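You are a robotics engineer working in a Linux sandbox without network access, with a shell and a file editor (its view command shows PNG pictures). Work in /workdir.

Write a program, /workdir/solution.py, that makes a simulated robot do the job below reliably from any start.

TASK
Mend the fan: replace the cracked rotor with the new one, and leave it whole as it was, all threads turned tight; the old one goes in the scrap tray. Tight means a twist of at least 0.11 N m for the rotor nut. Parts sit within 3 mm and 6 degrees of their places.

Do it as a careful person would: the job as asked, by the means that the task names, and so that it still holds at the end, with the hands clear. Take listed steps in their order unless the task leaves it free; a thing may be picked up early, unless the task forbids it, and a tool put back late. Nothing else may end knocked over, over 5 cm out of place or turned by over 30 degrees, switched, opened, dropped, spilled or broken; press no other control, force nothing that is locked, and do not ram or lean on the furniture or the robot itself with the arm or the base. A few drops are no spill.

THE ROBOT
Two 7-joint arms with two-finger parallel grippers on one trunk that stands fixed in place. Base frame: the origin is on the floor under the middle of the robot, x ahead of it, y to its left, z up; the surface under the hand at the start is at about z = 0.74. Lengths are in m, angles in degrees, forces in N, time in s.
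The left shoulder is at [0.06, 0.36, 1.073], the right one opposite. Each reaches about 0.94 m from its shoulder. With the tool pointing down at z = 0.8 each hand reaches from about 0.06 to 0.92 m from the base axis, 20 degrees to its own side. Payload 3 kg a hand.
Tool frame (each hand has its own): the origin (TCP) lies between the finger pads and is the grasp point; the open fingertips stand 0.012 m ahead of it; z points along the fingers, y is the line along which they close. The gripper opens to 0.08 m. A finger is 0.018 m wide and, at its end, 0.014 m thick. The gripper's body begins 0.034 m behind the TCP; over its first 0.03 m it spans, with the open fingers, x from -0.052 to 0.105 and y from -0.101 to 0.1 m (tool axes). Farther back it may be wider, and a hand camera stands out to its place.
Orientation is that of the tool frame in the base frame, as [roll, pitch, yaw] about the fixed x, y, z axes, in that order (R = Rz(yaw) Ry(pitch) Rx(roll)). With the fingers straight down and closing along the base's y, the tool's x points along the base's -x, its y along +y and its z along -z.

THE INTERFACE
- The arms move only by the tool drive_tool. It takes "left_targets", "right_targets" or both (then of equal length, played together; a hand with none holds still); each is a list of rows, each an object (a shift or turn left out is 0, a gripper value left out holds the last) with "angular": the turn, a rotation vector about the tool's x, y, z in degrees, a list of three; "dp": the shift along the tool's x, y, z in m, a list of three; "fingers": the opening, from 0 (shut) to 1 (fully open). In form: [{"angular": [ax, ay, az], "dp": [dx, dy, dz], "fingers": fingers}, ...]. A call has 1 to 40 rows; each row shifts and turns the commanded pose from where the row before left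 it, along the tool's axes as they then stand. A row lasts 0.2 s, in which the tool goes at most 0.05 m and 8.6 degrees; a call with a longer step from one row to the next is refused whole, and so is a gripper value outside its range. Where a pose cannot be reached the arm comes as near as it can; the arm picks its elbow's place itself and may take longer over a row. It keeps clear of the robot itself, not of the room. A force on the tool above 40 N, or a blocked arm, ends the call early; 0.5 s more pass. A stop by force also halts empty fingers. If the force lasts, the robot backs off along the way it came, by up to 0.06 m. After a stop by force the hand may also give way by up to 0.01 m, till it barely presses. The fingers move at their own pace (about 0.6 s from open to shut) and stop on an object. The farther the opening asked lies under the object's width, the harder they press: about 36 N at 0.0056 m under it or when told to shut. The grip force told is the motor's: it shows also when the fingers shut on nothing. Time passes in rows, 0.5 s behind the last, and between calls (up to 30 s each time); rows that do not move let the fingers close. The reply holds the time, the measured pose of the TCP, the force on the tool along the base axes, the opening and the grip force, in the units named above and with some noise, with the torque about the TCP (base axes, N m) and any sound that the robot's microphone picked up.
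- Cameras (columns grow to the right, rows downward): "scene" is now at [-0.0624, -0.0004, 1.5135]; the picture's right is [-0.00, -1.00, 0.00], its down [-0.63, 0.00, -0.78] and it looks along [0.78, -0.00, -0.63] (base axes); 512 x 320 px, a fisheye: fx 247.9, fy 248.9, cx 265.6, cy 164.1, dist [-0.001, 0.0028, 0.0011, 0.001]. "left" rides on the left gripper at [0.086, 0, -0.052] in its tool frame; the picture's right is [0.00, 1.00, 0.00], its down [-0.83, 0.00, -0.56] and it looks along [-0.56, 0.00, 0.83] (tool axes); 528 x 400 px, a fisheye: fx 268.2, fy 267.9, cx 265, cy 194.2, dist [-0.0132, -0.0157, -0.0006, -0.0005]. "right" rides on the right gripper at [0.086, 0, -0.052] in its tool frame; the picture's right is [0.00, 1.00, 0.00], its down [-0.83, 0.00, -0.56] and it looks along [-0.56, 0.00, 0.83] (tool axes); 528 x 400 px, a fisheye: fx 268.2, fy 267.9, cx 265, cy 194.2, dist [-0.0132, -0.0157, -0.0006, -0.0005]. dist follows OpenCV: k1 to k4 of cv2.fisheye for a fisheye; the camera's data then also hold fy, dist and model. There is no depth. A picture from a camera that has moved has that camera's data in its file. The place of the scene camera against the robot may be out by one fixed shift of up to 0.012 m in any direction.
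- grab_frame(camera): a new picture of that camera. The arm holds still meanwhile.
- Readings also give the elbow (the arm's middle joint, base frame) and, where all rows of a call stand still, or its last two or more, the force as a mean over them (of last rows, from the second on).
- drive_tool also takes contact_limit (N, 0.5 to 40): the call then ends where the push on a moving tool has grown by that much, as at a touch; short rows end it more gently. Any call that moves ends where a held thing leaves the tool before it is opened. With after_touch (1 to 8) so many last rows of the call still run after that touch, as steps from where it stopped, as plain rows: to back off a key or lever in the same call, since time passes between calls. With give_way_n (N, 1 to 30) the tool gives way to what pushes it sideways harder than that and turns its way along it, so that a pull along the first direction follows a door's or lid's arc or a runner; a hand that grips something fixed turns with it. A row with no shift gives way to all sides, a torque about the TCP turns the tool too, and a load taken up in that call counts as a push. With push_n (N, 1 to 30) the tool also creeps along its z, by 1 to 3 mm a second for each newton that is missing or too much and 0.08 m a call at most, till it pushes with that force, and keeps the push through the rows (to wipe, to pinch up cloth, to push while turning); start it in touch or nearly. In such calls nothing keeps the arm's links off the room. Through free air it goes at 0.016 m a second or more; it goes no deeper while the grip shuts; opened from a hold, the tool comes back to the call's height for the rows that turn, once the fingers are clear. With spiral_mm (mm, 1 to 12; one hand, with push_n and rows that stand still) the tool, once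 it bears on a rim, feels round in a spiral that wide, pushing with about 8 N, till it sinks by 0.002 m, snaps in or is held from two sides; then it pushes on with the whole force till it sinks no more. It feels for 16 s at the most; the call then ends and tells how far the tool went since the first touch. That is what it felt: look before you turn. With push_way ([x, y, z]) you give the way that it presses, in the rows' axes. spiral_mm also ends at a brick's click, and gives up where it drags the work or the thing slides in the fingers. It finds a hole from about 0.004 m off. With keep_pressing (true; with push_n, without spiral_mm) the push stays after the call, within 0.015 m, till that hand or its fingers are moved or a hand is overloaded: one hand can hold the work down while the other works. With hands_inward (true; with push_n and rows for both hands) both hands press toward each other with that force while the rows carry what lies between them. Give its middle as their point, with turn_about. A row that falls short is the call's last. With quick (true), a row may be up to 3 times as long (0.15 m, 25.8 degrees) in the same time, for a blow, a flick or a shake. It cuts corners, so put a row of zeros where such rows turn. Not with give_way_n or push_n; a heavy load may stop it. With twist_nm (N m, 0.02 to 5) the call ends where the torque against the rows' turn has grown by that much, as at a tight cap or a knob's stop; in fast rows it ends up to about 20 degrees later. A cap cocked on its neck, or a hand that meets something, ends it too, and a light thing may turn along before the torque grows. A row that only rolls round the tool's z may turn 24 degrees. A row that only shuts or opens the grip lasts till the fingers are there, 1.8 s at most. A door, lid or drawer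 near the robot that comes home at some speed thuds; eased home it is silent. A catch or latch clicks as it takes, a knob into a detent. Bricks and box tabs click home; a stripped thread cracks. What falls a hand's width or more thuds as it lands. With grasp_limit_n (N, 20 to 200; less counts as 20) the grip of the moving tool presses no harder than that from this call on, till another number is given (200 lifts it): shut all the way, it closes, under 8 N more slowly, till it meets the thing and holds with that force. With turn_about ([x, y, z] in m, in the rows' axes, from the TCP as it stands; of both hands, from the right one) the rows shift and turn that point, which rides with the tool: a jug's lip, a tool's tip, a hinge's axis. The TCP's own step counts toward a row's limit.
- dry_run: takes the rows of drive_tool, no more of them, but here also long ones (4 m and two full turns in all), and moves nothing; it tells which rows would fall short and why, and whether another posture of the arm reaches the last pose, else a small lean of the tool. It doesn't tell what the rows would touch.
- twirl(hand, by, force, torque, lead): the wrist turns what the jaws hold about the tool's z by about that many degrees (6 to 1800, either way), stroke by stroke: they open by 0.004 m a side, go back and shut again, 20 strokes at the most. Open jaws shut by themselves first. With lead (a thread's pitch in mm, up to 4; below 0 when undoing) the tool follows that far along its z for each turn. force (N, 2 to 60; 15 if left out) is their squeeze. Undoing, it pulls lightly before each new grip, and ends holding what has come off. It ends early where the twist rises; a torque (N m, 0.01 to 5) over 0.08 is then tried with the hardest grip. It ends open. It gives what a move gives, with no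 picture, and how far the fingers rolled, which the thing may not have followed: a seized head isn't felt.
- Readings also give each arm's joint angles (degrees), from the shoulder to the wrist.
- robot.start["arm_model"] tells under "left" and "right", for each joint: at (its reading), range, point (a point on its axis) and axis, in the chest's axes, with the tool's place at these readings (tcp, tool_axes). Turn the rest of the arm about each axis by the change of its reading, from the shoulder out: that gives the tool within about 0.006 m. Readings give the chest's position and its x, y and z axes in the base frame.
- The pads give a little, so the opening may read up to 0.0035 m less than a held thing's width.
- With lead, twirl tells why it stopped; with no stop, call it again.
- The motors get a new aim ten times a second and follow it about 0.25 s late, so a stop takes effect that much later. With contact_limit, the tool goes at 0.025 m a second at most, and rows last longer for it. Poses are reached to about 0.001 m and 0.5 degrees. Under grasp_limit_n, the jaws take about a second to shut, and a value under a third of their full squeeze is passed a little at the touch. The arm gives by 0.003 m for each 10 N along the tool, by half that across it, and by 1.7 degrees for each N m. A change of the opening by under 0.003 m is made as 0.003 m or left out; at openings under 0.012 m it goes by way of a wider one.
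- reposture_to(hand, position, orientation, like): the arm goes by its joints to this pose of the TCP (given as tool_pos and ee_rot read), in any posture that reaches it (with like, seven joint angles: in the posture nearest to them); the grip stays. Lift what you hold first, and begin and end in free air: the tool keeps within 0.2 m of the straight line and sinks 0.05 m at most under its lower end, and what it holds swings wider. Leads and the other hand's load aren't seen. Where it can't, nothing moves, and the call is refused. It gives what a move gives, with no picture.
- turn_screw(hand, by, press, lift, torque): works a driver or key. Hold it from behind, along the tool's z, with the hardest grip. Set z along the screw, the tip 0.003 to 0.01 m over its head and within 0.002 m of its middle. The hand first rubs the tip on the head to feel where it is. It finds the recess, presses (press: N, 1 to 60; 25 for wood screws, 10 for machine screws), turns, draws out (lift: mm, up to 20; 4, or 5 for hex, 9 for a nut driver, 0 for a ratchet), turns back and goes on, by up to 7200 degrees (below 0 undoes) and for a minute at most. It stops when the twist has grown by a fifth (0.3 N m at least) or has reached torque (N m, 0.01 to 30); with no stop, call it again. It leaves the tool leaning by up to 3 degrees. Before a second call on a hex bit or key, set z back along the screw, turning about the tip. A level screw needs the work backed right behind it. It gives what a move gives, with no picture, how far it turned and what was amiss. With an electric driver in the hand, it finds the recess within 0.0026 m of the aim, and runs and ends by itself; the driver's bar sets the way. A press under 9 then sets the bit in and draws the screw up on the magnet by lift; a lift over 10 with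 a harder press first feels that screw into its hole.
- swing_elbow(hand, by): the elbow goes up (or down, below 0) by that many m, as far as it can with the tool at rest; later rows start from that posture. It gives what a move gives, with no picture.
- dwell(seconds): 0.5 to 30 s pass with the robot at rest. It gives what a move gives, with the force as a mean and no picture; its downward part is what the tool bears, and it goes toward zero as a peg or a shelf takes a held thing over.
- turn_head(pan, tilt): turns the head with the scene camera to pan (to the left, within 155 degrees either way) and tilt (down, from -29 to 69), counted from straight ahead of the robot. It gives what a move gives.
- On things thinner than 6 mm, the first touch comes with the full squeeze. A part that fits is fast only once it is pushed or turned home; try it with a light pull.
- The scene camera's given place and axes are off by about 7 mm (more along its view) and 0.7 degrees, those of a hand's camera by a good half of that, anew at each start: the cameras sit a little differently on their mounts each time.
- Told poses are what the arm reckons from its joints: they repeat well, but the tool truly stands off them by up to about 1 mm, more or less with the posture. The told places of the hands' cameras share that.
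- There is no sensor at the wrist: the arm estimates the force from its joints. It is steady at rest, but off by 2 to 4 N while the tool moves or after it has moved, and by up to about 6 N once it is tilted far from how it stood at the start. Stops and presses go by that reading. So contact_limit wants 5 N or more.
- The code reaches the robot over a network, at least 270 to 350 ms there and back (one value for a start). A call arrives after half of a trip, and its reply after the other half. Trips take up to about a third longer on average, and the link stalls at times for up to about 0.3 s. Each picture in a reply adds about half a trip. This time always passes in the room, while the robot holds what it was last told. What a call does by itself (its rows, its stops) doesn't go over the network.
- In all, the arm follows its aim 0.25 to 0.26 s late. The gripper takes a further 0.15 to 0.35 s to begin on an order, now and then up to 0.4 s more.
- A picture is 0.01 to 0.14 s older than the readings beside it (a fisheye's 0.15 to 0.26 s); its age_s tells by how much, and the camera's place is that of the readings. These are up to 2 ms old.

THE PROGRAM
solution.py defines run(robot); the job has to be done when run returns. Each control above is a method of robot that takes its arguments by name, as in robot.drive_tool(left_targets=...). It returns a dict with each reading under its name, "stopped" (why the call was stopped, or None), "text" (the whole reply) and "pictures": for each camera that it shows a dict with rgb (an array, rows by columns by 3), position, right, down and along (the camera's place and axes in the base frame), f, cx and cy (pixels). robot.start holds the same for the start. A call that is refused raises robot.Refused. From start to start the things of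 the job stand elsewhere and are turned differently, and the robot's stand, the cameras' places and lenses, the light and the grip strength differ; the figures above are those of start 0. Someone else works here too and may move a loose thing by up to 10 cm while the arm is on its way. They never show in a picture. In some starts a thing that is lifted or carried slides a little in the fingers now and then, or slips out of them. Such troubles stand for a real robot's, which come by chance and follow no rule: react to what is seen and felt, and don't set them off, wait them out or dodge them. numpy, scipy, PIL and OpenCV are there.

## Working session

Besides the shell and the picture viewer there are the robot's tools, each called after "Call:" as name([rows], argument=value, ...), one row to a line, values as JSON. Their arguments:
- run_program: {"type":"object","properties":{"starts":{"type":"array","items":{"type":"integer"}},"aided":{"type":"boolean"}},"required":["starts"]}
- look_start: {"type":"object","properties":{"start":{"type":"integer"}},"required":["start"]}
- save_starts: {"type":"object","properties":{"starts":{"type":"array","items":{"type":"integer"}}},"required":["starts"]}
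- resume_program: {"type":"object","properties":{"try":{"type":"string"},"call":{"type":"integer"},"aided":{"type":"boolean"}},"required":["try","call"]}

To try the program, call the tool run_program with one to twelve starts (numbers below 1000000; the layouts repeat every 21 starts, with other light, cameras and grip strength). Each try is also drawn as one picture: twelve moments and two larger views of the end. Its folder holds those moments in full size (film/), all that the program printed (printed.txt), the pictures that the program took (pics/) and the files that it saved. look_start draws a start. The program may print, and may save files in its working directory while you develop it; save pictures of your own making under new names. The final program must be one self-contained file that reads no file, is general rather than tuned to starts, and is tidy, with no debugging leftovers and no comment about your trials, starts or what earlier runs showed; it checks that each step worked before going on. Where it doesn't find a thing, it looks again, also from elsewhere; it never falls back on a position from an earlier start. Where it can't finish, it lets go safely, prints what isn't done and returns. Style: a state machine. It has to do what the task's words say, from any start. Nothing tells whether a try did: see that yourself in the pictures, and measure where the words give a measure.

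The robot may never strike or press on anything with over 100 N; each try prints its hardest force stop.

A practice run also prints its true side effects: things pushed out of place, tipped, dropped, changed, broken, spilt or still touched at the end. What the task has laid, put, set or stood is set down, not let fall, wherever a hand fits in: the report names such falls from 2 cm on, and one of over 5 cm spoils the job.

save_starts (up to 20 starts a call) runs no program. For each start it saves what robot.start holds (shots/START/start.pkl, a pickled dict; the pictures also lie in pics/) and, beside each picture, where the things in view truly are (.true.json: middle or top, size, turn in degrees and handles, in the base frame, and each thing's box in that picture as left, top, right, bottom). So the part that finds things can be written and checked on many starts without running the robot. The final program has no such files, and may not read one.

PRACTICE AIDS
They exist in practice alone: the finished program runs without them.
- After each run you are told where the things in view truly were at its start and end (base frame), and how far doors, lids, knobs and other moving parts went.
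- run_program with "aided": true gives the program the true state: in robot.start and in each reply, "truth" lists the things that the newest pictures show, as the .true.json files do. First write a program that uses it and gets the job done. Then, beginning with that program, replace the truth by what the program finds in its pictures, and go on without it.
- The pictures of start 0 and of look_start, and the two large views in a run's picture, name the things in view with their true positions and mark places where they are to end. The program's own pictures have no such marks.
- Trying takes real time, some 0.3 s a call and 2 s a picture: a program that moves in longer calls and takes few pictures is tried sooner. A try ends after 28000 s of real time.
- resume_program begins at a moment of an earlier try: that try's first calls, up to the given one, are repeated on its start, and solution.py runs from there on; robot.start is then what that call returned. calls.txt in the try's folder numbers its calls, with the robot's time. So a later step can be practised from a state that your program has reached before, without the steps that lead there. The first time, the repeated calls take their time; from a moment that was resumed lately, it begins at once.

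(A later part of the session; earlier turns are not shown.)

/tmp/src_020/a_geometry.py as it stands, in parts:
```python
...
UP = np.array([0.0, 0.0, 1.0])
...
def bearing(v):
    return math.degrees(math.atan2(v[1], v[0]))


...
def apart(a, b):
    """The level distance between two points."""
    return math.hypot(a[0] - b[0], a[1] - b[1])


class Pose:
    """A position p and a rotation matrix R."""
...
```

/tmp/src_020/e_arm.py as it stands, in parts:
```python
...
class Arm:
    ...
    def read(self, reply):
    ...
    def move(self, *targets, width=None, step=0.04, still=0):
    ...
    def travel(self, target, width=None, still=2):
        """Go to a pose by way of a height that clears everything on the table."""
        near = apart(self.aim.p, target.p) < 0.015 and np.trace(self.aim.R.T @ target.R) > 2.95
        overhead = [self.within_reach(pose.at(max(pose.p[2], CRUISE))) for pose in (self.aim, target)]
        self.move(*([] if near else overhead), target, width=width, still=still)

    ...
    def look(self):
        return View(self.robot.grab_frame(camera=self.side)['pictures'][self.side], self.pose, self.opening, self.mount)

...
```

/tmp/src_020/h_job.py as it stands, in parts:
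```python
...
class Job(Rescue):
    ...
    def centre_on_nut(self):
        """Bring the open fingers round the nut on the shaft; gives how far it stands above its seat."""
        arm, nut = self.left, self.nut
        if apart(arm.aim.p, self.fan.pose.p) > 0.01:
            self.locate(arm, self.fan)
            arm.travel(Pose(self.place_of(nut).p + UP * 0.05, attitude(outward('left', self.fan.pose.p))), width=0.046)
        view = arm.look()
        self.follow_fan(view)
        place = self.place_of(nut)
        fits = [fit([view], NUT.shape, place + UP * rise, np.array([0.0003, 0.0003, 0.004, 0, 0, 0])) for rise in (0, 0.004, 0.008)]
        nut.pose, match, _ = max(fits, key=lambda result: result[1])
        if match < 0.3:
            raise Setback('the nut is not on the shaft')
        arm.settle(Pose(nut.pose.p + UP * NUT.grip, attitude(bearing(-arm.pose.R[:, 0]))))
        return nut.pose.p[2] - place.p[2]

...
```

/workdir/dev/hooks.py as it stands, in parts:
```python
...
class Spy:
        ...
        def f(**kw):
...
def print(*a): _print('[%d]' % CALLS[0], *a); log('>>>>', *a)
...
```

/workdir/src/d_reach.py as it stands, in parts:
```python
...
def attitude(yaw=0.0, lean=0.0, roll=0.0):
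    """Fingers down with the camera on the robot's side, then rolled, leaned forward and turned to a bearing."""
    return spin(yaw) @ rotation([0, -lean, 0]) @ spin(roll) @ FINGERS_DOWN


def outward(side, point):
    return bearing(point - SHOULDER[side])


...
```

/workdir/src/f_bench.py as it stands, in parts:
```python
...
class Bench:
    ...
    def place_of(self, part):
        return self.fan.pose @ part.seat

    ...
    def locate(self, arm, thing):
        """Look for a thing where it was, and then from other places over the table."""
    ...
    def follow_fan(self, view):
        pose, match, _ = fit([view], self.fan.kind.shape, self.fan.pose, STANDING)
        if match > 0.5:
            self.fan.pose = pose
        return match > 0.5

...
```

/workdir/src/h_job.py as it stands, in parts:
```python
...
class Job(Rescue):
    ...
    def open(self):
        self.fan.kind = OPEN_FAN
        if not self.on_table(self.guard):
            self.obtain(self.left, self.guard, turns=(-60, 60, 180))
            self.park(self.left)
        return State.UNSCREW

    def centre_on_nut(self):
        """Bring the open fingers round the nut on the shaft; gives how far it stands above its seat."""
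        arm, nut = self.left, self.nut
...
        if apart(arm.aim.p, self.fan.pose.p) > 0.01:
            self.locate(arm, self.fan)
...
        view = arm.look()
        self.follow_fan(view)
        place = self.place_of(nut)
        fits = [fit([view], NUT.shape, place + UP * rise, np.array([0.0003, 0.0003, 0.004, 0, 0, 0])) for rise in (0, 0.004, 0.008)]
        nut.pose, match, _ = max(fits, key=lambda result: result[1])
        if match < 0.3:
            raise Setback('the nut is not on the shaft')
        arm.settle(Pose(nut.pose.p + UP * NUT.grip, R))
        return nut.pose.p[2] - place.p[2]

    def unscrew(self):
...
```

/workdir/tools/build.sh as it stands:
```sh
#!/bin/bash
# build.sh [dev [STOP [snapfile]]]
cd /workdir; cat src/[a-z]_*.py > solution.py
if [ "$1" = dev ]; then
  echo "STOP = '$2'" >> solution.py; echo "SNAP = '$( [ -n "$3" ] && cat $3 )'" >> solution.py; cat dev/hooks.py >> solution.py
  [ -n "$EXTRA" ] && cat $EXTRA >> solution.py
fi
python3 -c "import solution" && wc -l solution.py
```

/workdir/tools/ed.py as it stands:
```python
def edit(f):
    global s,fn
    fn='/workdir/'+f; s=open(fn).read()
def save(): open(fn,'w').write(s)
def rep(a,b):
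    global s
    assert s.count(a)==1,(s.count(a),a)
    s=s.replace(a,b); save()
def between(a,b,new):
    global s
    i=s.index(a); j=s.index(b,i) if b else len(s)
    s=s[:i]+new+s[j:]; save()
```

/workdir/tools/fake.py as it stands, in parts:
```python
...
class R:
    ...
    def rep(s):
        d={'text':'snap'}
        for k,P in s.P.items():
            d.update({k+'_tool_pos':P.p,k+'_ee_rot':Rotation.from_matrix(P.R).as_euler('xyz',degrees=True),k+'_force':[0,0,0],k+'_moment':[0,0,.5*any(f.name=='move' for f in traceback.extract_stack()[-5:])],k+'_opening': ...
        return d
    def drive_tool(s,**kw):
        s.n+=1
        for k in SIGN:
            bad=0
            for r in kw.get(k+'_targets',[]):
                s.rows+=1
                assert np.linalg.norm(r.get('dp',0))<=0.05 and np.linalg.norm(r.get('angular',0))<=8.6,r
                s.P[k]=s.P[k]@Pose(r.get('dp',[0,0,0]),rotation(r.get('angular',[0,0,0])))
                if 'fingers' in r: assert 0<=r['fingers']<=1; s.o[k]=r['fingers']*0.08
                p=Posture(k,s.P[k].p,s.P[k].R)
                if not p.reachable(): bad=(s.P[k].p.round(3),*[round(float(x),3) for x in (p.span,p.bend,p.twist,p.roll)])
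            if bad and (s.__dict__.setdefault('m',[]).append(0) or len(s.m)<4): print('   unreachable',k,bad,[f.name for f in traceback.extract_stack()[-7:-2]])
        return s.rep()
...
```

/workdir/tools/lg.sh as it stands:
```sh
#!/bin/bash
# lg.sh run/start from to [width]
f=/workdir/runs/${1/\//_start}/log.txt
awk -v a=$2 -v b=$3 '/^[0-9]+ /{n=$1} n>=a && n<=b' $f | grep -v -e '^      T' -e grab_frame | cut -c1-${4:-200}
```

```bash
cd /workdir && python3 - <<'E'
exec(open('tools/ed.py').read())
edit('src/h_job.py')
between('        arm, nut = self.left, self.nut\n        if apart(arm.aim.p','        view = arm.look()\n        self.follow_fan(view)','''        arm, nut = self.left, self.nut
        R = attitude(outward('left', self.fan.pose.p))
        if apart(arm.aim.p, self.fan.pose.p) > 0.01:
            self.locate(arm, self.fan)
            arm.travel(Pose(self.place_of(nut).p + UP * 0.05, R), width=0.046, still=0)
        arm.move(Pose(arm.aim.p, R), still=2)
''')
rep("attitude(bearing(-arm.pose.R[:, 0]))))\n        return nut.pose","R))\n        return nut.pose")
edit('tools/fake.py')
rep("k+'_moment':[0,0,.5]","k+'_moment':[0,0,.5*any(f.name=='move' for f in traceback.extract_stack()[-5:])]")
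rep("            if bad: print(","            if bad and (s.__dict__.setdefault('m',[]).append(0) or len(s.m)<4): print(")
E
tools/build.sh && python3 tools/fake.py 0 4 6 7 1 2 5 11 3 8 9 10 12 14 15 16 17 18 19 20 2>&1 | cut -c1-260 | head -80
```

```text
1515 solution.py
0 [0.71 0.15] [0.751, -0.03, 0.754]
   r new rotor [-0.11 -0.22] ;   l clip [-0.03  0.24] ;   l clip [-0.09  0.24] ;   l clip [-0.03  0.3 ] ;   l guard [-0.05  0.44] ;   l nut [-0.09  0.3 ] ;   r cracked rotor [ 0.1 -0.4] ;The fan is mended and the cracked rotor is in the tray.
   calls 183 rows 1405 cpu 14
4 [0.71 0.25] [0.896, 0.136, 0.754]
   l new rotor [-0.09 -0.18] ;   l clip [-0.05  0.26] ;   l clip [-0.03  0.2 ] ;   l clip [0.01 0.26] ;   l guard [-0.05  0.44] ;   l nut [-0.11  0.26] ;   l cracked rotor [-0.11 -0.34] ;   r cracked rotor [ 0.09 -0.4 ] ;The fan is mended and the cracked rotor
   calls 203 rows 1500 cpu 13
6 [0.76 0.1 ] [0.695, -0.092, 0.754]
   l clip [-0.04  0.25] ;   l clip [0.02 0.25] ;   l clip [-0.04  0.19] ;   l guard [-0.04  0.43] ;   l nut [-0.1   0.25] ;   r cracked rotor [ 0.09 -0.4 ] ;The fan is mended and the cracked rotor is in the tray.
   calls 172 rows 1477 cpu 12
7 [0.71 0.2 ] [0.817, -0.01, 0.754]
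   r new rotor [-0.11 -0.21] ;   l clip [-0.05  0.25] ;   l clip [0.01 0.25] ;   l clip [-0.03  0.19] ;   l guard [-0.05  0.43] ;   l nut [-0.11  0.25] ;   r cracked rotor [ 0.09 -0.4 ] ;The fan is mended and the cracked rotor is in the tray.
   calls 183 rows 1422 cpu 13
1 [0.76 0.1 ] [0.775, -0.111, 0.754]
   r new rotor [-0.12 -0.19] ;   l clip [-0.04  0.25] ;   l clip [0.02 0.25] ;   l clip [-0.04  0.19] ;   l guard [-0.04  0.43] ;   l nut [-0.1   0.25] ;   r cracked rotor [ 0.09 -0.4 ] ;The fan is mended and the cracked rotor is in the tray.
   calls 184 rows 1557 cpu 12
2 [0.71 0.1 ] [0.755, -0.098, 0.754]
   r new rotor [-0.11 -0.21] ;   l clip [-0.05  0.25] ;   l clip [0.01 0.25] ;   l clip [-0.05  0.19] ;   l guard [-0.05  0.43] ;   l nut [-0.11  0.25] ;   r cracked rotor [ 0.09 -0.4 ] ;The fan is mended and the cracked rotor is in the tray.
   calls 183 rows 1404 cpu 14
5 [0.71 0.2 ] [0.697, 0.005, 0.754]
   l clip [-0.03  0.25] ;   l clip [-0.09  0.25] ;   l clip [-0.05  0.19] ;   l guard [-0.05  0.43] ;   l nut [0.03 0.25] ;   r cracked rotor [ 0.09 -0.4 ] ;The fan is mended and the cracked rotor is in the tray.
   calls 171 rows 1341 cpu 13
11 [0.76 0.15] [0.804, -0.042, 0.754]
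   r new rotor [-0.12 -0.22] ;   l clip [-0.04  0.24] ;   l clip [-0.04  0.3 ] ;   l clip [0.02 0.24] ;   l guard [-0.04  0.44] ;   l nut [-0.1   0.24] ;   r cracked rotor [ 0.1 -0.4] ;The fan is mended and the cracked rotor is in the tray.
   calls 183 rows 1439 cpu 12
3 [0.71 0.1 ] [0.755, -0.103, 0.754]
   r new rotor [-0.11 -0.21] ;   l clip [-0.05  0.25] ;   l clip [0.01 0.25] ;   l clip [-0.05  0.19] ;   l guard [-0.05  0.43] ;   l nut [-0.11  0.25] ;   r cracked rotor [ 0.1 -0.4] ;The fan is mended and the cracked rotor is in the tray.
   calls 183 rows 1404 cpu 14
8 [0.71 0.15] [0.843, -0.075, 0.754]
   r new rotor [-0.11 -0.22] ;   l clip [-0.03  0.24] ;   l clip [-0.09  0.24] ;   l clip [-0.03  0.3 ] ;   l guard [-0.05  0.44] ;   l nut [-0.09  0.3 ] ;   r cracked rotor [ 0.1 -0.4] ;The fan is mended and the cracked rotor is in the tray.
   calls 183 rows 1392 cpu 14
9 [0.71 0.1 ] [0.811, -0.11, 0.754]
   r new rotor [-0.11 -0.21] ;   l clip [-0.05  0.25] ;   l clip [0.01 0.25] ;   l clip [-0.05  0.19] ;   l guard [-0.05  0.43] ;   l nut [-0.11  0.25] ;   r cracked rotor [ 0.09 -0.4 ] ;The fan is mended and the cracked rotor is in the tray.
   calls 183 rows 1402 cpu 13
10 [0.71 0.15] [0.831, -0.064, 0.754]
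   r new rotor [-0.11 -0.22] ;   l clip [-0.03  0.24] ;   l clip [-0.09  0.24] ;   l clip [-0.03  0.3 ] ;   l guard [-0.05  0.44] ;   l nut [-0.09  0.3 ] ;   r cracked rotor [ 0.09 -0.4 ] ;The fan is mended and the cracked rotor is in the tray.
   calls 183 rows 1394 cpu 14
12 [0.71 0.1 ] [0.765, -0.092, 0.754]
   r new rotor [-0.11 -0.21] ;   l clip [-0.05  0.25] ;   l clip [0.01 0.25] ;   l clip [-0.05  0.19] ;   l guard [-0.05  0.43] ;   l nut [-0.11  0.25] ;   r cracked rotor [ 0.09 -0.4 ] ;The fan is mended and the cracked rotor is in the tray.
   calls 183 rows 1412 cpu 14
14 [0.71 0.2 ] [0.707, -0.008, 0.754]
   l clip [-0.03  0.25] ;   l clip [-0.09  0.25] ;   l clip [-0.05  0.19] ;   l guard [-0.05  0.43] ;   l nut [0.03 0.25] ;   r cracked rotor [ 0.09 -0.4 ] ;The fan is mended and the cracked rotor is in the tray.
   calls 171 rows 1335 cpu 13
15 [0.76 0.2 ] [0.716, -0.016, 0.754]
   l clip [-0.04  0.25] ;   l clip [0.02 0.25] ;   l clip [-0.04  0.19] ;   l guard [-0.04  0.43] ;   l nut [-0.1   0.25] ;   l cracked rotor [-0.12 -0.37] ;   r cracked rotor [ 0.09 -0.4 ] ;The fan is mended and the cracked rotor is in the tray.
   calls 179 rows 1358 cpu 10
16 [0.71 0.15] [0.684, -0.057, 0.754]
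   l clip [-0.03  0.26] ;   l clip [-0.09  0.24] ;   l clip [-0.03  0.2 ] ;   l guard [-0.05  0.44] ;   l nut [-0.09  0.3 ] ;   r cracked rotor [ 0.1 -0.4] ;The fan is mended and the cracked rotor is in the tray.
   calls 171 rows 1300 cpu 14
17 [0.71 0.15] [0.716, -0.057, 0.754]
   l clip [-0.03  0.24] ;   l clip [-0.05  0.3 ] ;   l clip [-0.09  0.24] ;   l guard [-0.05  0.44] ;   l nut [0.01 0.3 ] ;   r cracked rotor [ 0.1 -0.4] ;The fan is mended and the cracked rotor is in the tray.
   calls 171 rows 1309 cpu 14
18 [0.71 0.15] [0.816, -0.042, 0.754]
   r new rotor [-0.11 -0.22] ;   l clip [-0.03  0.24] ;   l clip [-0.09  0.24] ;   l clip [-0.03  0.3 ] ;   l guard [-0.05  0.44] ;   l nut [-0.09  0.3 ] ;   r cracked rotor [ 0.1 -0.4] ;The fan is mended and the cracked rotor is in the tray.
   calls 183 rows 1398 cpu 14
19 [0.71 0.15] [0.645, -0.037, 0.754]
   l clip [-0.05  0.26] ;   l clip [0.01 0.26] ;   l clip [-0.05  0.2 ] ;   l guard [-0.05  0.44] ;   l nut [-0.11  0.26] ;   r cracked rotor [ 0.1 -0.4] ;The fan is mended and the cracked rotor is in the tray.
   calls 171 rows 1294 cpu 14
20 [0.71 0.2 ] [0.78, -0.007, 0.754]
   l new rotor [-0.11 -0.21] ;   l clip [-0.05  0.25] ;   l clip [0.01 0.25] ;   l clip [-0.03  0.19] ;   l guard [-0.05  0.43] ;   l nut [-0.11  0.25] ;   r cracked rotor [ 0.1 -0.4] ;The fan is mended and the cracked rotor is in the tray.
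   calls 181 rows 1387 cpu 13
```

```bash
cd /workdir && tools/build.sh dev && rm -rf /tmp/src_021 && cp -r src /tmp/src_021
```

```text
1592 solution.py
```

Call:
run_program(starts=[100,101,102,103,104,105,106,107,108,109,110,111])

```text
start 100: the program ran to its end; ended at 957 s after 306 calls; force stops 0; side effects: none; picture: runs/021_start100/film.png
truly, at the start (base frame, m): new rotor middle [0.684, -0.057, 0.754], turned -40.0 degrees; front fan guard middle [0.699, 0.15, 0.901], turned -90.0 degrees; rotor nut middle [0.71, 0.15, 0.891], turned -90.0 degrees; guard clip middle [0.611, 0.15, 0.89], turned -90.0 degrees; guard clip middle [0.76, 0.064, 0.89], turned -90.0 degrees; guard clip middle [0.76, 0.236, 0.89], turned -90.0 degrees; cracked rotor middle [0.71, 0.143, 0.866], turned -90.0 degrees; scrap tray top [0.805, -0.25, 0.744], turned -90.0 degrees; scrap tray middle [0.805, -0.25, 0.752], turned -90.0 degrees; little desk fan middle [0.699, 0.15, 0.816], turned -90.0 degrees
truly, at the end (base frame, m): new rotor middle [0.708, 0.141, 0.866], turned -88.0 degrees; front fan guard middle [0.696, 0.147, 0.901], turned -88.0 degrees; rotor nut middle [0.707, 0.149, 0.891], turned 166.0 degrees; guard clip middle [0.609, 0.145, 0.89], turned -91.0 degrees; guard clip middle [0.76, 0.064, 0.89], turned -72.0 degrees; guard clip middle [0.754, 0.236, 0.89], turned -155.0 degrees; cracked rotor middle [0.804, -0.257, 0.758], turned -104.0 degrees; scrap tray top [0.805, -0.25, 0.744], turned -90.0 degrees; little desk fan middle [0.697, 0.148, 0.816], turned -88.0 degrees
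[154] While trying to put the new rotor on: the new rotor is no longer where it was.
[306] The fan is mended and the cracked rotor is in the tray.

start 101: the program ran to its end; ended at 957 s after 299 calls; force stops 0; side effects: none; picture: runs/021_start101/film.png
truly, at the start (base frame, m): new rotor middle [0.716, -0.057, 0.754], turned -177.0 degrees; front fan guard middle [0.699, 0.15, 0.901], turned -90.0 degrees; rotor nut middle [0.71, 0.15, 0.891], turned -90.0 degrees; guard clip middle [0.611, 0.15, 0.89], turned -90.0 degrees; guard clip middle [0.76, 0.064, 0.89], turned -90.0 degrees; guard clip middle [0.76, 0.236, 0.89], turned -90.0 degrees; cracked rotor middle [0.71, 0.143, 0.866], turned -90.0 degrees; scrap tray top [0.805, -0.25, 0.744], turned -90.0 degrees; little desk fan middle [0.699, 0.15, 0.816], turned -90.0 degrees
truly, at the end (base frame, m): new rotor middle [0.708, 0.139, 0.866], turned -90.0 degrees; front fan guard middle [0.696, 0.147, 0.901], turned -90.0 degrees; rotor nut middle [0.708, 0.147, 0.891], turned 164.0 degrees; guard clip middle [0.609, 0.146, 0.89], turned -47.0 degrees; guard clip middle [0.758, 0.062, 0.89], turned -72.0 degrees; guard clip middle [0.756, 0.233, 0.89], turned -132.0 degrees; cracked rotor middle [0.803, -0.258, 0.758], turned -105.0 degrees; scrap tray top [0.805, -0.25, 0.744], turned -90.0 degrees; little desk fan middle [0.697, 0.147, 0.816], turned -89.0 degrees
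[299] The fan is mended and the cracked rotor is in the tray.

start 102: the program ran to its end; ended at 997 s after 324 calls; force stops 0; side effects: none; picture: runs/021_start102/film.png
truly, at the start (base frame, m): new rotor middle [0.816, -0.042, 0.754], turned 13.0 degrees; front fan guard middle [0.699, 0.15, 0.901], turned -90.0 degrees; rotor nut middle [0.71, 0.15, 0.891], turned -90.0 degrees; guard clip middle [0.611, 0.15, 0.89], turned -90.0 degrees; guard clip middle [0.76, 0.064, 0.89], turned -90.0 degrees; guard clip middle [0.76, 0.236, 0.89], turned -90.0 degrees; cracked rotor middle [0.71, 0.143, 0.866], turned -90.0 degrees; scrap tray top [0.805, -0.25, 0.744], turned -90.0 degrees; scrap tray middle [0.805, -0.25, 0.752], turned -90.0 degrees
truly, at the end (base frame, m): new rotor middle [0.709, 0.143, 0.866], turned -95.0 degrees; front fan guard middle [0.698, 0.151, 0.901], turned -95.0 degrees; rotor nut middle [0.71, 0.15, 0.891], turned 157.0 degrees; guard clip middle [0.611, 0.158, 0.89], turned -149.0 degrees; guard clip middle [0.752, 0.061, 0.89], turned -76.0 degrees; guard clip middle [0.766, 0.231, 0.89], turned 25.0 degrees; cracked rotor middle [0.803, -0.259, 0.758], turned -104.0 degrees; scrap tray top [0.805, -0.25, 0.744], turned -90.0 degrees; little desk fan middle [0.699, 0.151, 0.816], turned -95.0 degrees
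[324] The fan is mended and the cracked rotor is in the tray.

start 103: the program ran to its end; ended at 956 s after 308 calls; force stops 0; side effects: none; picture: runs/021_start103/film.png
truly, at the start (base frame, m): new rotor middle [0.645, -0.037, 0.754], turned -91.0 degrees; front fan guard middle [0.699, 0.15, 0.901], turned -90.0 degrees; rotor nut middle [0.71, 0.15, 0.891], turned -90.0 degrees; guard clip middle [0.611, 0.15, 0.89], turned -90.0 degrees; guard clip middle [0.76, 0.064, 0.89], turned -90.0 degrees; guard clip middle [0.76, 0.236, 0.89], turned -90.0 degrees; cracked rotor middle [0.71, 0.143, 0.866], turned -90.0 degrees; scrap tray top [0.805, -0.25, 0.744], turned -90.0 degrees; little desk fan middle [0.699, 0.15, 0.816], turned -90.0 degrees
truly, at the end (base frame, m): new rotor middle [0.708, 0.141, 0.866], turned -95.0 degrees; front fan guard middle [0.698, 0.15, 0.901], turned -96.0 degrees; rotor nut middle [0.708, 0.149, 0.891], turned -141.0 degrees; guard clip middle [0.61, 0.159, 0.89], turned -149.0 degrees; guard clip middle [0.749, 0.059, 0.89], turned -71.0 degrees; guard clip middle [0.766, 0.229, 0.89], turned 51.0 degrees; cracked rotor middle [0.804, -0.258, 0.758], turned -105.0 degrees; scrap tray top [0.805, -0.25, 0.744], turned -90.0 degrees; little desk fan middle [0.698, 0.15, 0.816], turned -96.0 degrees
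[175] While trying to turn the nut on tight: the nut is no longer where it was.
[308] The fan is mended and the cracked rotor is in the tray.

start 104: the program ran to its end; ended at 1182 s after 387 calls; force stops 0; side effects: none; picture: runs/021_start104/film.png
truly, at the start (base frame, m): new rotor middle [0.78, -0.007, 0.754], turned -71.0 degrees; front fan guard middle [0.699, 0.2, 0.901], turned -90.0 degrees; rotor nut middle [0.71, 0.2, 0.891], turned -90.0 degrees; guard clip middle [0.611, 0.2, 0.89], turned -90.0 degrees; guard clip middle [0.76, 0.114, 0.89], turned -90.0 degrees; guard clip middle [0.76, 0.286, 0.89], turned -90.0 degrees; cracked rotor middle [0.71, 0.193, 0.866], turned -90.0 degrees; scrap tray top [0.805, -0.2, 0.744], turned -90.0 degrees; little desk fan middle [0.699, 0.2, 0.816], turned -90.0 degrees; scrap tray middle [0.805, -0.2, 0.752], turned -90.0 degrees
truly, at the end (base frame, m): new rotor middle [0.708, 0.19, 0.866], turned -91.0 degrees; front fan guard middle [0.697, 0.197, 0.901], turned -91.0 degrees; rotor nut middle [0.709, 0.198, 0.891], turned 179.0 degrees; guard clip middle [0.61, 0.2, 0.89], turned -119.0 degrees; guard clip middle [0.757, 0.111, 0.89], turned -86.0 degrees; guard clip middle [0.76, 0.283, 0.89], turned 11.0 degrees; cracked rotor middle [0.797, -0.205, 0.758], turned -165.0 degrees; scrap tray top [0.805, -0.2, 0.744], turned -90.0 degrees; little desk fan middle [0.698, 0.198, 0.816], turned -91.0 degrees
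[160] While trying to take the cracked rotor off: the cracked rotor is not to be seen.
[194] While trying to take the cracked rotor off: the cracked rotor is not to be seen.
[387] The fan is mended and the cracked rotor is in the tray.

start 105: the program ran to its end; ended at 1074 s after 354 calls; force stops 0; side effects: none; picture: runs/021_start105/film.png
truly, at the start (base frame, m): new rotor middle [0.751, -0.03, 0.754], turned 89.0 degrees; front fan guard middle [0.699, 0.15, 0.901], turned -90.0 degrees; rotor nut middle [0.71, 0.15, 0.891], turned -90.0 degrees; guard clip middle [0.611, 0.15, 0.89], turned -90.0 degrees; guard clip middle [0.76, 0.064, 0.89], turned -90.0 degrees; guard clip middle [0.76, 0.236, 0.89], turned -90.0 degrees; cracked rotor middle [0.71, 0.143, 0.866], turned -90.0 degrees; scrap tray top [0.805, -0.25, 0.744], turned -90.0 degrees; little desk fan middle [0.699, 0.15, 0.816], turned -90.0 degrees
truly, at the end (base frame, m): new rotor middle [0.715, 0.154, 0.866], turned 30.0 degrees; front fan guard middle [0.696, 0.15, 0.901], turned -90.0 degrees; rotor nut middle [0.708, 0.15, 0.891], turned 164.0 degrees; guard clip middle [0.609, 0.15, 0.89], turned -127.0 degrees; guard clip middle [0.757, 0.064, 0.89], turned -71.0 degrees; guard clip middle [0.757, 0.236, 0.89], turned 23.0 degrees; cracked rotor middle [0.805, -0.258, 0.758], turned -93.0 degrees; scrap tray top [0.805, -0.25, 0.744], turned -90.0 degrees; little desk fan middle [0.697, 0.15, 0.816], turned -90.0 degrees
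[161] While trying to take the cracked rotor off: the cracked rotor is not to be seen.
[300] While trying to press the clips home: the clip is no longer where it was.
[354] The fan is mended and the cracked rotor is in the tray.

start 106: the program ran to its end; ended at 1021 s after 319 calls; force stops 0; side effects: none; picture: runs/021_start106/film.png
truly, at the start (base frame, m): new rotor middle [0.775, -0.111, 0.754], turned 13.0 degrees; front fan guard middle [0.749, 0.1, 0.901], turned -90.0 degrees; rotor nut middle [0.76, 0.1, 0.891], turned -90.0 degrees; guard clip middle [0.661, 0.1, 0.89], turned -90.0 degrees; guard clip middle [0.81, 0.014, 0.89], turned -90.0 degrees; guard clip middle [0.81, 0.186, 0.89], turned -90.0 degrees; cracked rotor middle [0.76, 0.093, 0.866], turned -90.0 degrees; scrap tray top [0.855, -0.3, 0.744], turned -90.0 degrees; little desk fan middle [0.749, 0.1, 0.816], turned -90.0 degrees
truly, at the end (base frame, m): new rotor middle [0.767, 0.103, 0.866], turned 30.0 degrees; front fan guard middle [0.748, 0.101, 0.901], turned -91.0 degrees; rotor nut middle [0.761, 0.1, 0.891], turned -38.0 degrees; guard clip middle [0.662, 0.102, 0.89], turned -101.0 degrees; guard clip middle [0.809, 0.014, 0.89], turned -89.0 degrees; guard clip middle [0.812, 0.185, 0.89], turned 129.0 degrees; cracked rotor middle [0.851, -0.307, 0.758], turned -120.0 degrees; scrap tray top [0.855, -0.3, 0.744], turned -90.0 degrees
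[319] The fan is mended and the cracked rotor is in the tray.

start 107: the program ran to its end; ended at 993 s after 321 calls; force stops 0; side effects: none; picture: runs/021_start107/film.png
truly, at the start (base frame, m): new rotor middle [0.755, -0.098, 0.754], turned 177.0 degrees; front fan guard middle [0.699, 0.1, 0.901], turned -90.0 degrees; rotor nut middle [0.71, 0.1, 0.891], turned -90.0 degrees; guard clip middle [0.611, 0.1, 0.89], turned -90.0 degrees; guard clip middle [0.76, 0.014, 0.89], turned -90.0 degrees; guard clip middle [0.76, 0.186, 0.89], turned -90.0 degrees; cracked rotor middle [0.71, 0.093, 0.866], turned -90.0 degrees; scrap tray top [0.805, -0.3, 0.744], turned -90.0 degrees; little desk fan middle [0.699, 0.1, 0.816], turned -90.0 degrees; scrap tray middle [0.805, -0.3, 0.752], turned -90.0 degrees
truly, at the end (base frame, m): new rotor middle [0.703, 0.102, 0.866], turned 152.0 degrees; front fan guard middle [0.697, 0.099, 0.901], turned -88.0 degrees; rotor nut middle [0.709, 0.099, 0.891], turned 176.0 degrees; guard clip middle [0.61, 0.097, 0.89], turned -142.0 degrees; guard clip middle [0.761, 0.015, 0.89], turned -99.0 degrees; guard clip middle [0.756, 0.187, 0.89], turned -126.0 degrees; cracked rotor middle [0.803, -0.306, 0.758], turned -104.0 degrees; scrap tray top [0.805, -0.3, 0.744], turned -90.0 degrees; scrap tray middle [0.805, -0.3, 0.752], turned -90.0 degrees
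[321] The fan is mended and the cracked rotor is in the tray.

start 108: the program ran to its end; ended at 1446 s after 468 calls; force stops 0; side effects: none; picture: runs/021_start108/film.png
truly, at the start (base frame, m): new rotor middle [0.755, -0.103, 0.754], turned 121.0 degrees; front fan guard middle [0.699, 0.1, 0.901], turned -90.0 degrees; rotor nut middle [0.71, 0.1, 0.891], turned -90.0 degrees; guard clip middle [0.611, 0.1, 0.89], turned -90.0 degrees; guard clip middle [0.76, 0.014, 0.89], turned -90.0 degrees; guard clip middle [0.76, 0.186, 0.89], turned -90.0 degrees; cracked rotor middle [0.71, 0.093, 0.866], turned -90.0 degrees; scrap tray top [0.805, -0.3, 0.744], turned -90.0 degrees; little desk fan middle [0.699, 0.1, 0.816], turned -90.0 degrees
truly, at the end (base frame, m): new rotor middle [0.704, 0.108, 0.866], turned 148.0 degrees; front fan guard middle [0.654, 0.542, 0.763], turned -15.0 degrees; rotor nut middle [0.653, 0.412, 0.751], turned -108.0 degrees; guard clip middle [0.66, 0.292, 0.749], turned -150.0 degrees; guard clip middle [0.661, 0.351, 0.749], turned -59.0 degrees; guard clip middle [0.72, 0.351, 0.749], turned -17.0 degrees; cracked rotor middle [0.805, -0.307, 0.758], turned -104.0 degrees; scrap tray top [0.805, -0.3, 0.744], turned -90.0 degrees; scrap tray middle [0.805, -0.3, 0.752], turned -90.0 degrees
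[201] While trying to turn the nut on tight: the nut did not come to its seat.
[237] While trying to turn the nut on tight: the nut did not come to its seat.
[275] While trying to turn the nut on tight: the nut did not come to its seat.
[311] While trying to turn the nut on tight: the nut did not come to its seat.
[349] While trying to turn the nut on tight: the nut did not come to its seat.
[385] While trying to turn the nut on tight: the nut did not come to its seat.
[423] While trying to turn the nut on tight: the nut did not come to its seat.
[461] While trying to turn the nut on tight: the nut did not come to its seat.
[468] Not done: turn the nut on tight; put the guard back; press the clips home; lay the cracked rotor in the scrap tray.

start 109: the program ran to its end; ended at 1043 s after 350 calls; force stops 0; side effects: none; picture: runs/021_start109/film.png
truly, at the start (base frame, m): new rotor middle [0.896, 0.136, 0.754], turned 177.0 degrees; front fan guard middle [0.699, 0.25, 0.901], turned -90.0 degrees; rotor nut middle [0.71, 0.25, 0.891], turned -90.0 degrees; guard clip middle [0.611, 0.25, 0.89], turned -90.0 degrees; guard clip middle [0.76, 0.164, 0.89], turned -90.0 degrees; guard clip middle [0.76, 0.336, 0.89], turned -90.0 degrees; cracked rotor middle [0.71, 0.243, 0.866], turned -90.0 degrees; scrap tray top [0.805, -0.15, 0.744], turned -90.0 degrees; little desk fan middle [0.699, 0.25, 0.816], turned -90.0 degrees
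truly, at the end (base frame, m): new rotor middle [0.701, 0.266, 0.866], turned 144.0 degrees; front fan guard middle [0.696, 0.263, 0.901], turned -96.0 degrees; rotor nut middle [0.707, 0.262, 0.891], turned -178.0 degrees; guard clip middle [0.609, 0.272, 0.89], turned -111.0 degrees; guard clip middle [0.748, 0.172, 0.89], turned -74.0 degrees; guard clip middle [0.765, 0.343, 0.89], turned 35.0 degrees; cracked rotor middle [0.806, -0.16, 0.758], turned -89.0 degrees; scrap tray top [0.805, -0.15, 0.744], turned -90.0 degrees; little desk fan middle [0.697, 0.263, 0.816], turned -96.0 degrees
[350] The fan is mended and the cracked rotor is in the tray.

start 110: the program ran to its end; ended at 954 s after 301 calls; force stops 0; side effects: none; picture: runs/021_start110/film.png
truly, at the start (base frame, m): new rotor middle [0.697, 0.005, 0.754], turned -99.0 degrees; front fan guard middle [0.699, 0.2, 0.901], turned -90.0 degrees; rotor nut middle [0.71, 0.2, 0.891], turned -90.0 degrees; guard clip middle [0.611, 0.2, 0.89], turned -90.0 degrees; guard clip middle [0.76, 0.114, 0.89], turned -90.0 degrees; guard clip middle [0.76, 0.286, 0.89], turned -90.0 degrees; cracked rotor middle [0.71, 0.193, 0.866], turned -90.0 degrees; scrap tray top [0.805, -0.2, 0.744], turned -90.0 degrees; little desk fan middle [0.699, 0.2, 0.816], turned -90.0 degrees
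truly, at the end (base frame, m): new rotor middle [0.703, 0.206, 0.866], turned 148.0 degrees; front fan guard middle [0.698, 0.203, 0.901], turned -94.0 degrees; rotor nut middle [0.709, 0.202, 0.891], turned -176.0 degrees; guard clip middle [0.61, 0.208, 0.89], turned -128.0 degrees; guard clip middle [0.753, 0.113, 0.89], turned -89.0 degrees; guard clip middle [0.764, 0.284, 0.89], turned 8.0 degrees; cracked rotor middle [0.8, -0.199, 0.758], turned -165.0 degrees; scrap tray top [0.805, -0.2, 0.744], turned -90.0 degrees; little desk fan middle [0.699, 0.203, 0.816], turned -94.0 degrees
[301] The fan is mended and the cracked rotor is in the tray.

start 111: the program ran to its end; ended at 1346 s after 415 calls; force stops 0; side effects: none; picture: runs/021_start111/film.png
truly, at the start (base frame, m): new rotor middle [0.695, -0.092, 0.754], turned 88.0 degrees; front fan guard middle [0.749, 0.1, 0.901], turned -90.0 degrees; rotor nut middle [0.76, 0.1, 0.891], turned -90.0 degrees; guard clip middle [0.661, 0.1, 0.89], turned -90.0 degrees; guard clip middle [0.81, 0.014, 0.89], turned -90.0 degrees; guard clip middle [0.81, 0.186, 0.89], turned -90.0 degrees; cracked rotor middle [0.76, 0.093, 0.866], turned -90.0 degrees; scrap tray top [0.855, -0.3, 0.744], turned -90.0 degrees; little desk fan middle [0.749, 0.1, 0.816], turned -90.0 degrees
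truly, at the end (base frame, m): new rotor middle [0.757, 0.099, 0.866], turned 28.0 degrees; front fan guard middle [0.758, 0.087, 0.901], turned 31.0 degrees; rotor nut middle [0.752, 0.095, 0.891], turned -30.0 degrees; guard clip middle [0.653, 0.095, 0.89], turned 65.0 degrees; guard clip middle [0.802, 0.01, 0.89], turned -98.0 degrees; guard clip middle [0.8, 0.182, 0.89], turned -90.0 degrees; cracked rotor middle [0.853, -0.307, 0.758], turned -120.0 degrees; scrap tray top [0.855, -0.3, 0.744], turned -90.0 degrees
[91] While trying to lift the guard off: the guard slipped out of the fingers.
[342] While trying to press the clips home: the fingers did not get round a clip.
[415] The fan is mended and the cracked rotor is in the tray.
```

```bash
cd /workdir; tools/lg.sh 021/108 160 240 190 | grep -v -e look_at -e close_views
```

```text
160 555.0 R set_down.sink.feel [0.8065,-0.2992,0.7741] [-180.0,3.7,-178.2] [0.4,-0.6,1.4] Mz -0.12 o 0.0362 g 38.5 TOUCH
161 556.5 R set_down.release.jaws [0.8065,-0.2992,0.774] [180.0,3.7,-178.3] [0.6,-0.5,1.3] Mz -0.13 o 0.0481 g 0.0 
162 557.8 R set_down.release.move [0.8058,-0.2993,0.8035] [180.0,3.7,-178.3] [-0.1,1.5,-0.5] Mz -0.2 o 0.0481 g 0.1 
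==== STATE MOUNT
163 561.7 R use.travel.move [0.5023,-0.4199,1.0388] [-180.0,0.3,-179.5] [0.0,0.3,0.8] Mz -0.2 o 0.0481 g 0.1 
      spot fan True [0.709  0.0972 0.74  ] yaw 0.5 tilt 0.0 q 0.79
      spot new rotor True [ 0.5986 -0.1315  0.74  ] yaw -29.6 tilt 0.0 q 1.00
168 573.2 L pick.travel.move [0.5964,-0.1316,0.8075] [179.8,-0.1,165.3] [-0.9,-0.3,-1.0] Mz 0.13 o 0.0586 g 0.0 
      spot new rotor True [ 0.5992 -0.1317  0.74  ] yaw -29.7 tilt 0.0 q 0.99
170 575.6 L pick.settle.feel [0.5977,-0.1315,0.7886] [179.8,-0.1,165.3] [-1.4,-0.6,-0.3] Mz 0.17 o 0.0586 g 0.1 
171 577.5 L pick.sink.feel [0.5985,-0.132,0.7684] [179.8,-0.1,165.3] [-1.3,0.2,1.7] Mz 0.2 o 0.0586 g 0.0 
172 578.9 L pick.grasp.jaws [0.5987,-0.132,0.7688] [179.8,-0.1,165.3] [-1.6,0.1,3.9] Mz 0.15 o 0.0362 g 38.4 
173 580.6 L obtain.pick.move [0.598,-0.1319,0.7888] [179.8,-0.1,165.3] [-0.6,-1.7,-0.8] Mz -0.02 o 0.0362 g 37.8 
174 584.7 L thread_on.travel.move [0.7083,0.0963,0.9493] [179.5,0.0,-135.1] [-0.6,-0.2,0.9] Mz 0.18 o 0.0362 g 38.0 
      hold new rotor [ 0.2 -1.  28.8] d [ 0.7 -1.   0. ] [ 0.1 -0.2 -0.9] [0.7086 0.0956 0.9205] yaw 30.8 tilt 0.4 q 0.84
176 587.5 L thread_on.settle.feel [0.7086,0.0974,0.9223] [179.5,0.0,-135.6] [-0.9,0.0,0.0] Mz -0.03 o 0.0362 g 38.0 
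177 593.2 L thread_on.sink.feel [0.7088,0.0977,0.8809] [179.5,0.0,-135.6] [-1.1,0.2,1.3] Mz 0.13 o 0.0362 g 37.8 TOUCH
178 594.6 L mount.release.jaws [0.7088,0.0977,0.8809] [179.5,0.0,-135.6] [-1.2,0.2,1.3] Mz 0.13 o 0.0481 g 0.1 
179 596.0 L mount.release.move [0.7082,0.098,0.9107] [179.5,0.0,-135.7] [-1.1,0.1,-0.7] Mz 0.11 o 0.0481 g 0.0 
      spot new rotor True [0.7087 0.0971 0.852 ] yaw 29.5 tilt 0.0 q 0.99
      fan True [0.709  0.0973 0.74  ] yaw 0.4 tilt 0.0 q 0.76
==== STATE SCREW
      spot nut True [0.658  0.4098 0.74  ] yaw 0.0 tilt 0.0 q 0.89
184 608.1 L pick.travel.move [0.6577,0.4095,0.7955] [179.8,-0.2,-120.3] [-0.7,-0.5,0.9] Mz 0.13 o 0.051 g 0.0 
      spot nut True [0.6593 0.4101 0.74  ] yaw -0.1 tilt 0.0 q 0.82
186 610.6 L pick.settle.feel [0.6599,0.4093,0.7754] [179.8,-0.2,-120.3] [-0.2,-0.4,-0.5] Mz 0.1 o 0.051 g 0.1 
187 612.4 L pick.sink.feel [0.6594,0.4101,0.7554] [179.8,-0.2,-120.3] [-0.6,-0.4,0.7] Mz 0.04 o 0.051 g 0.0 
188 614.4 L pick.grasp.jaws [0.6593,0.4101,0.7552] [179.8,-0.2,-120.2] [-0.7,-0.5,0.9] Mz 0.01 o 0.0286 g 38.5 
189 616.1 L obtain.pick.move [0.6597,0.4102,0.7757] [179.8,-0.2,-120.3] [-1.4,-0.4,-0.7] Mz 0.14 o 0.0286 g 37.9 
190 621.1 L thread_on.travel.move [0.7084,0.096,0.9353] [179.9,-0.3,165.0] [0.3,0.7,-0.5] Mz 0.14 o 0.0286 g 37.4 
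      hold nut [ 0.1  0.  13.2] d [ 0.1  0.  -2. ] [-0.  -0.4 -0. ] [0.7083 0.0961 0.9221] yaw -74.9 tilt 0.3 q 0.67
192 623.8 L thread_on.settle.feel [0.7089,0.0971,0.9067] [179.6,-0.5,164.7] [-0.9,-1.1,0.5] Mz 0.12 o 0.0286 g 38.0 
193 625.2 L thread_on.sink.feel [0.7089,0.0972,0.9056] [179.6,-0.5,164.7] [-1.0,-0.9,0.6] Mz 0.11 o 0.0286 g 38.1 TOUCH
194 626.3 L thread_on.sink.move [0.7081,0.0973,0.9057] [179.6,-0.4,164.7] [-0.9,-0.5,0.5] Mz 0.17 o 0.0286 g 38.2 
195 627.9 L thread_on.sink.feel [0.708,0.0981,0.9048] [179.6,-0.5,164.7] [-0.7,0.4,-0.1] Mz 0.07 o 0.0286 g 37.7 TOUCH
196 629.1 L thread_on.sink.move [0.7073,0.098,0.9054] [179.6,-0.4,164.6] [0.7,-2.0,-0.2] Mz 0.03 o 0.0286 g 37.9 
197 630.7 L thread_on.sink.feel [0.7076,0.0986,0.9043] [179.8,-0.4,164.7] [0.0,-1.2,0.3] Mz 0.12 o 0.0284 g 37.4 TOUCH
198 631.8 L thread_on.sink.move [0.7076,0.0986,0.9044] [179.8,-0.5,164.7] [-0.7,-0.9,0.3] Mz 0.11 o 0.0284 g 37.7 
199 633.4 L thread_on.sink.feel [0.7076,0.0986,0.9044] [179.7,-0.4,164.7] [-0.5,-1.0,0.2] Mz 0.11 o 0.0284 g 38.4 TOUCH
200 650.9 L screw.thread_on.seek [0.7074,0.0985,0.9043] [179.8,-0.5,163.8] [-6.1,-7.2,9.1] Mz 0.11 o 0.0284 g 38.0 the left tool went since the first touch: [-0.0002, 0.0, 0.0]
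201 653.1 L screw.thread_on.move [0.7105,0.1023,0.9285] [179.5,-0.8,165.4] [-0.3,0.2,-0.4] Mz 0.02 o 0.0284 g 38.6 
>>>> While trying to turn the nut on tight: the nut did not come to its seat.
202 657.9 L set_down.travel.move [0.6568,0.4157,0.7835] [179.4,-0.5,-119.6] [-0.9,-0.1,-0.7] Mz 0.24 o 0.0284 g 38.2 
      hold nut [ 1.3 -0.2 15. ] d [ 1.2 -0.2  1.8] [-0.1 -0.1 -0. ] [0.6561 0.4144 0.7685] yaw 0.5 tilt 0.6 q 0.64
204 660.8 L park.set_down.feel [0.657,0.4163,0.7581] [179.5,-0.5,-119.6] [-1.3,-0.3,0.7] Mz 0.27 o 0.0284 g 37.9 
205 662.8 L set_down.sink.feel [0.6573,0.4163,0.7565] [179.5,-0.5,-119.6] [-1.4,0.3,0.4] Mz 0.1 o 0.0284 g 38.0 TOUCH
206 664.3 L set_down.release.jaws [0.6573,0.4164,0.7565] [179.4,-0.5,-119.1] [-1.2,-0.2,0.0] Mz 0.13 o 0.0405 g 0.0 
207 665.6 L set_down.release.move [0.6571,0.4164,0.7865] [179.4,-0.5,-119.1] [-1.4,-0.3,0.4] Mz 0.01 o 0.0405 g 0.0 
      search nut [0.6579 0.4161 0.7401] yaw -86.3 tilt 0.6 [ 0.0102 -0.004   0.9999] q 0.84
==== STATE SCREW
      spot nut True [0.6571 0.4155 0.74  ] yaw -0.2 tilt 0.0 q 0.82
226 725.6 L pick.travel.move [0.6545,0.4215,0.7935] [179.6,0.0,-119.7] [-1.6,-0.9,1.1] Mz -0.07 o 0.051 g 0.0 
      spot nut True [0.6582 0.416  0.74  ] yaw 1.5 tilt 0.0 q 0.87
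228 727.9 L pick.settle.feel [0.6573,0.419,0.775] [179.6,0.0,-119.7] [0.1,0.8,0.5] Mz 0.21 o 0.051 g 0.1 
229 729.8 L pick.sink.feel [0.6568,0.4193,0.7542] [179.6,0.0,-119.7] [-0.4,0.3,0.7] Mz 0.17 o 0.051 g 0.0 
230 731.9 L pick.grasp.jaws [0.6569,0.4194,0.7543] [179.6,0.0,-119.7] [-0.4,0.3,0.7] Mz 0.17 o 0.0286 g 37.6 
231 733.6 L obtain.pick.move [0.657,0.4192,0.7743] [179.6,0.0,-119.7] [-0.1,-0.2,0.5] Mz 0.03 o 0.0286 g 38.2 
232 738.5 L thread_on.travel.move [0.7141,0.0996,0.9327] [179.7,-0.3,164.7] [-1.3,-0.7,-0.5] Mz 0.15 o 0.0286 g 38.0 
      hold nut [ 2.1 -0.1 12.5] d [-0.2 -0.1 -1.8] [-0.  -0.5  0. ] [0.712  0.1002 0.9202] yaw -74.1 tilt 0.2 q 0.70
234 741.2 L thread_on.settle.feel [0.7119,0.098,0.9056] [179.5,-0.6,164.4] [0.4,-0.8,1.0] Mz 0.18 o 0.0286 g 38.2 
235 742.8 L thread_on.sink.feel [0.7124,0.0977,0.9056] [179.5,-0.6,164.4] [-0.2,-0.7,1.2] Mz 0.25 o 0.0286 g 37.9 TOUCH
236 760.3 L screw.thread_on.seek [0.7095,0.0979,0.9053] [179.7,-0.3,163.7] [0.8,-2.3,5.4] Mz 0.1 o 0.0286 g 37.9 the left tool went since the first touch: [-0.0031, 0.0, 0.0]
237 762.4 L screw.thread_on.move [0.7104,0.0981,0.9278] [179.8,-0.9,164.2] [-2.1,0.1,-0.8] Mz 0.24 o 0.0286 g 37.4 
>>>> While trying to turn the nut on tight: the nut did not come to its seat.
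238 767.1 L set_down.travel.move [0.6555,0.4128,0.7837] [179.1,-0.2,-120.8] [0.2,-0.1,-1.0] Mz -0.05 o 0.0286 g 38.0 
      hold nut [ 2.4 -0.2 13.1] d [ 0.3 -0.2  0.6] [-0.1 -0.2 -0. ] [0.6543 0.4107 0.7706] yaw 0.4 tilt 0.8 q 0.64
240 770.0 L park.set_down.feel [0.6562,0.4142,0.7578] [179.3,-0.7,-120.8] [-1.4,-0.7,-0.8] Mz 0.05 o 0.0286 g 38.5 
```

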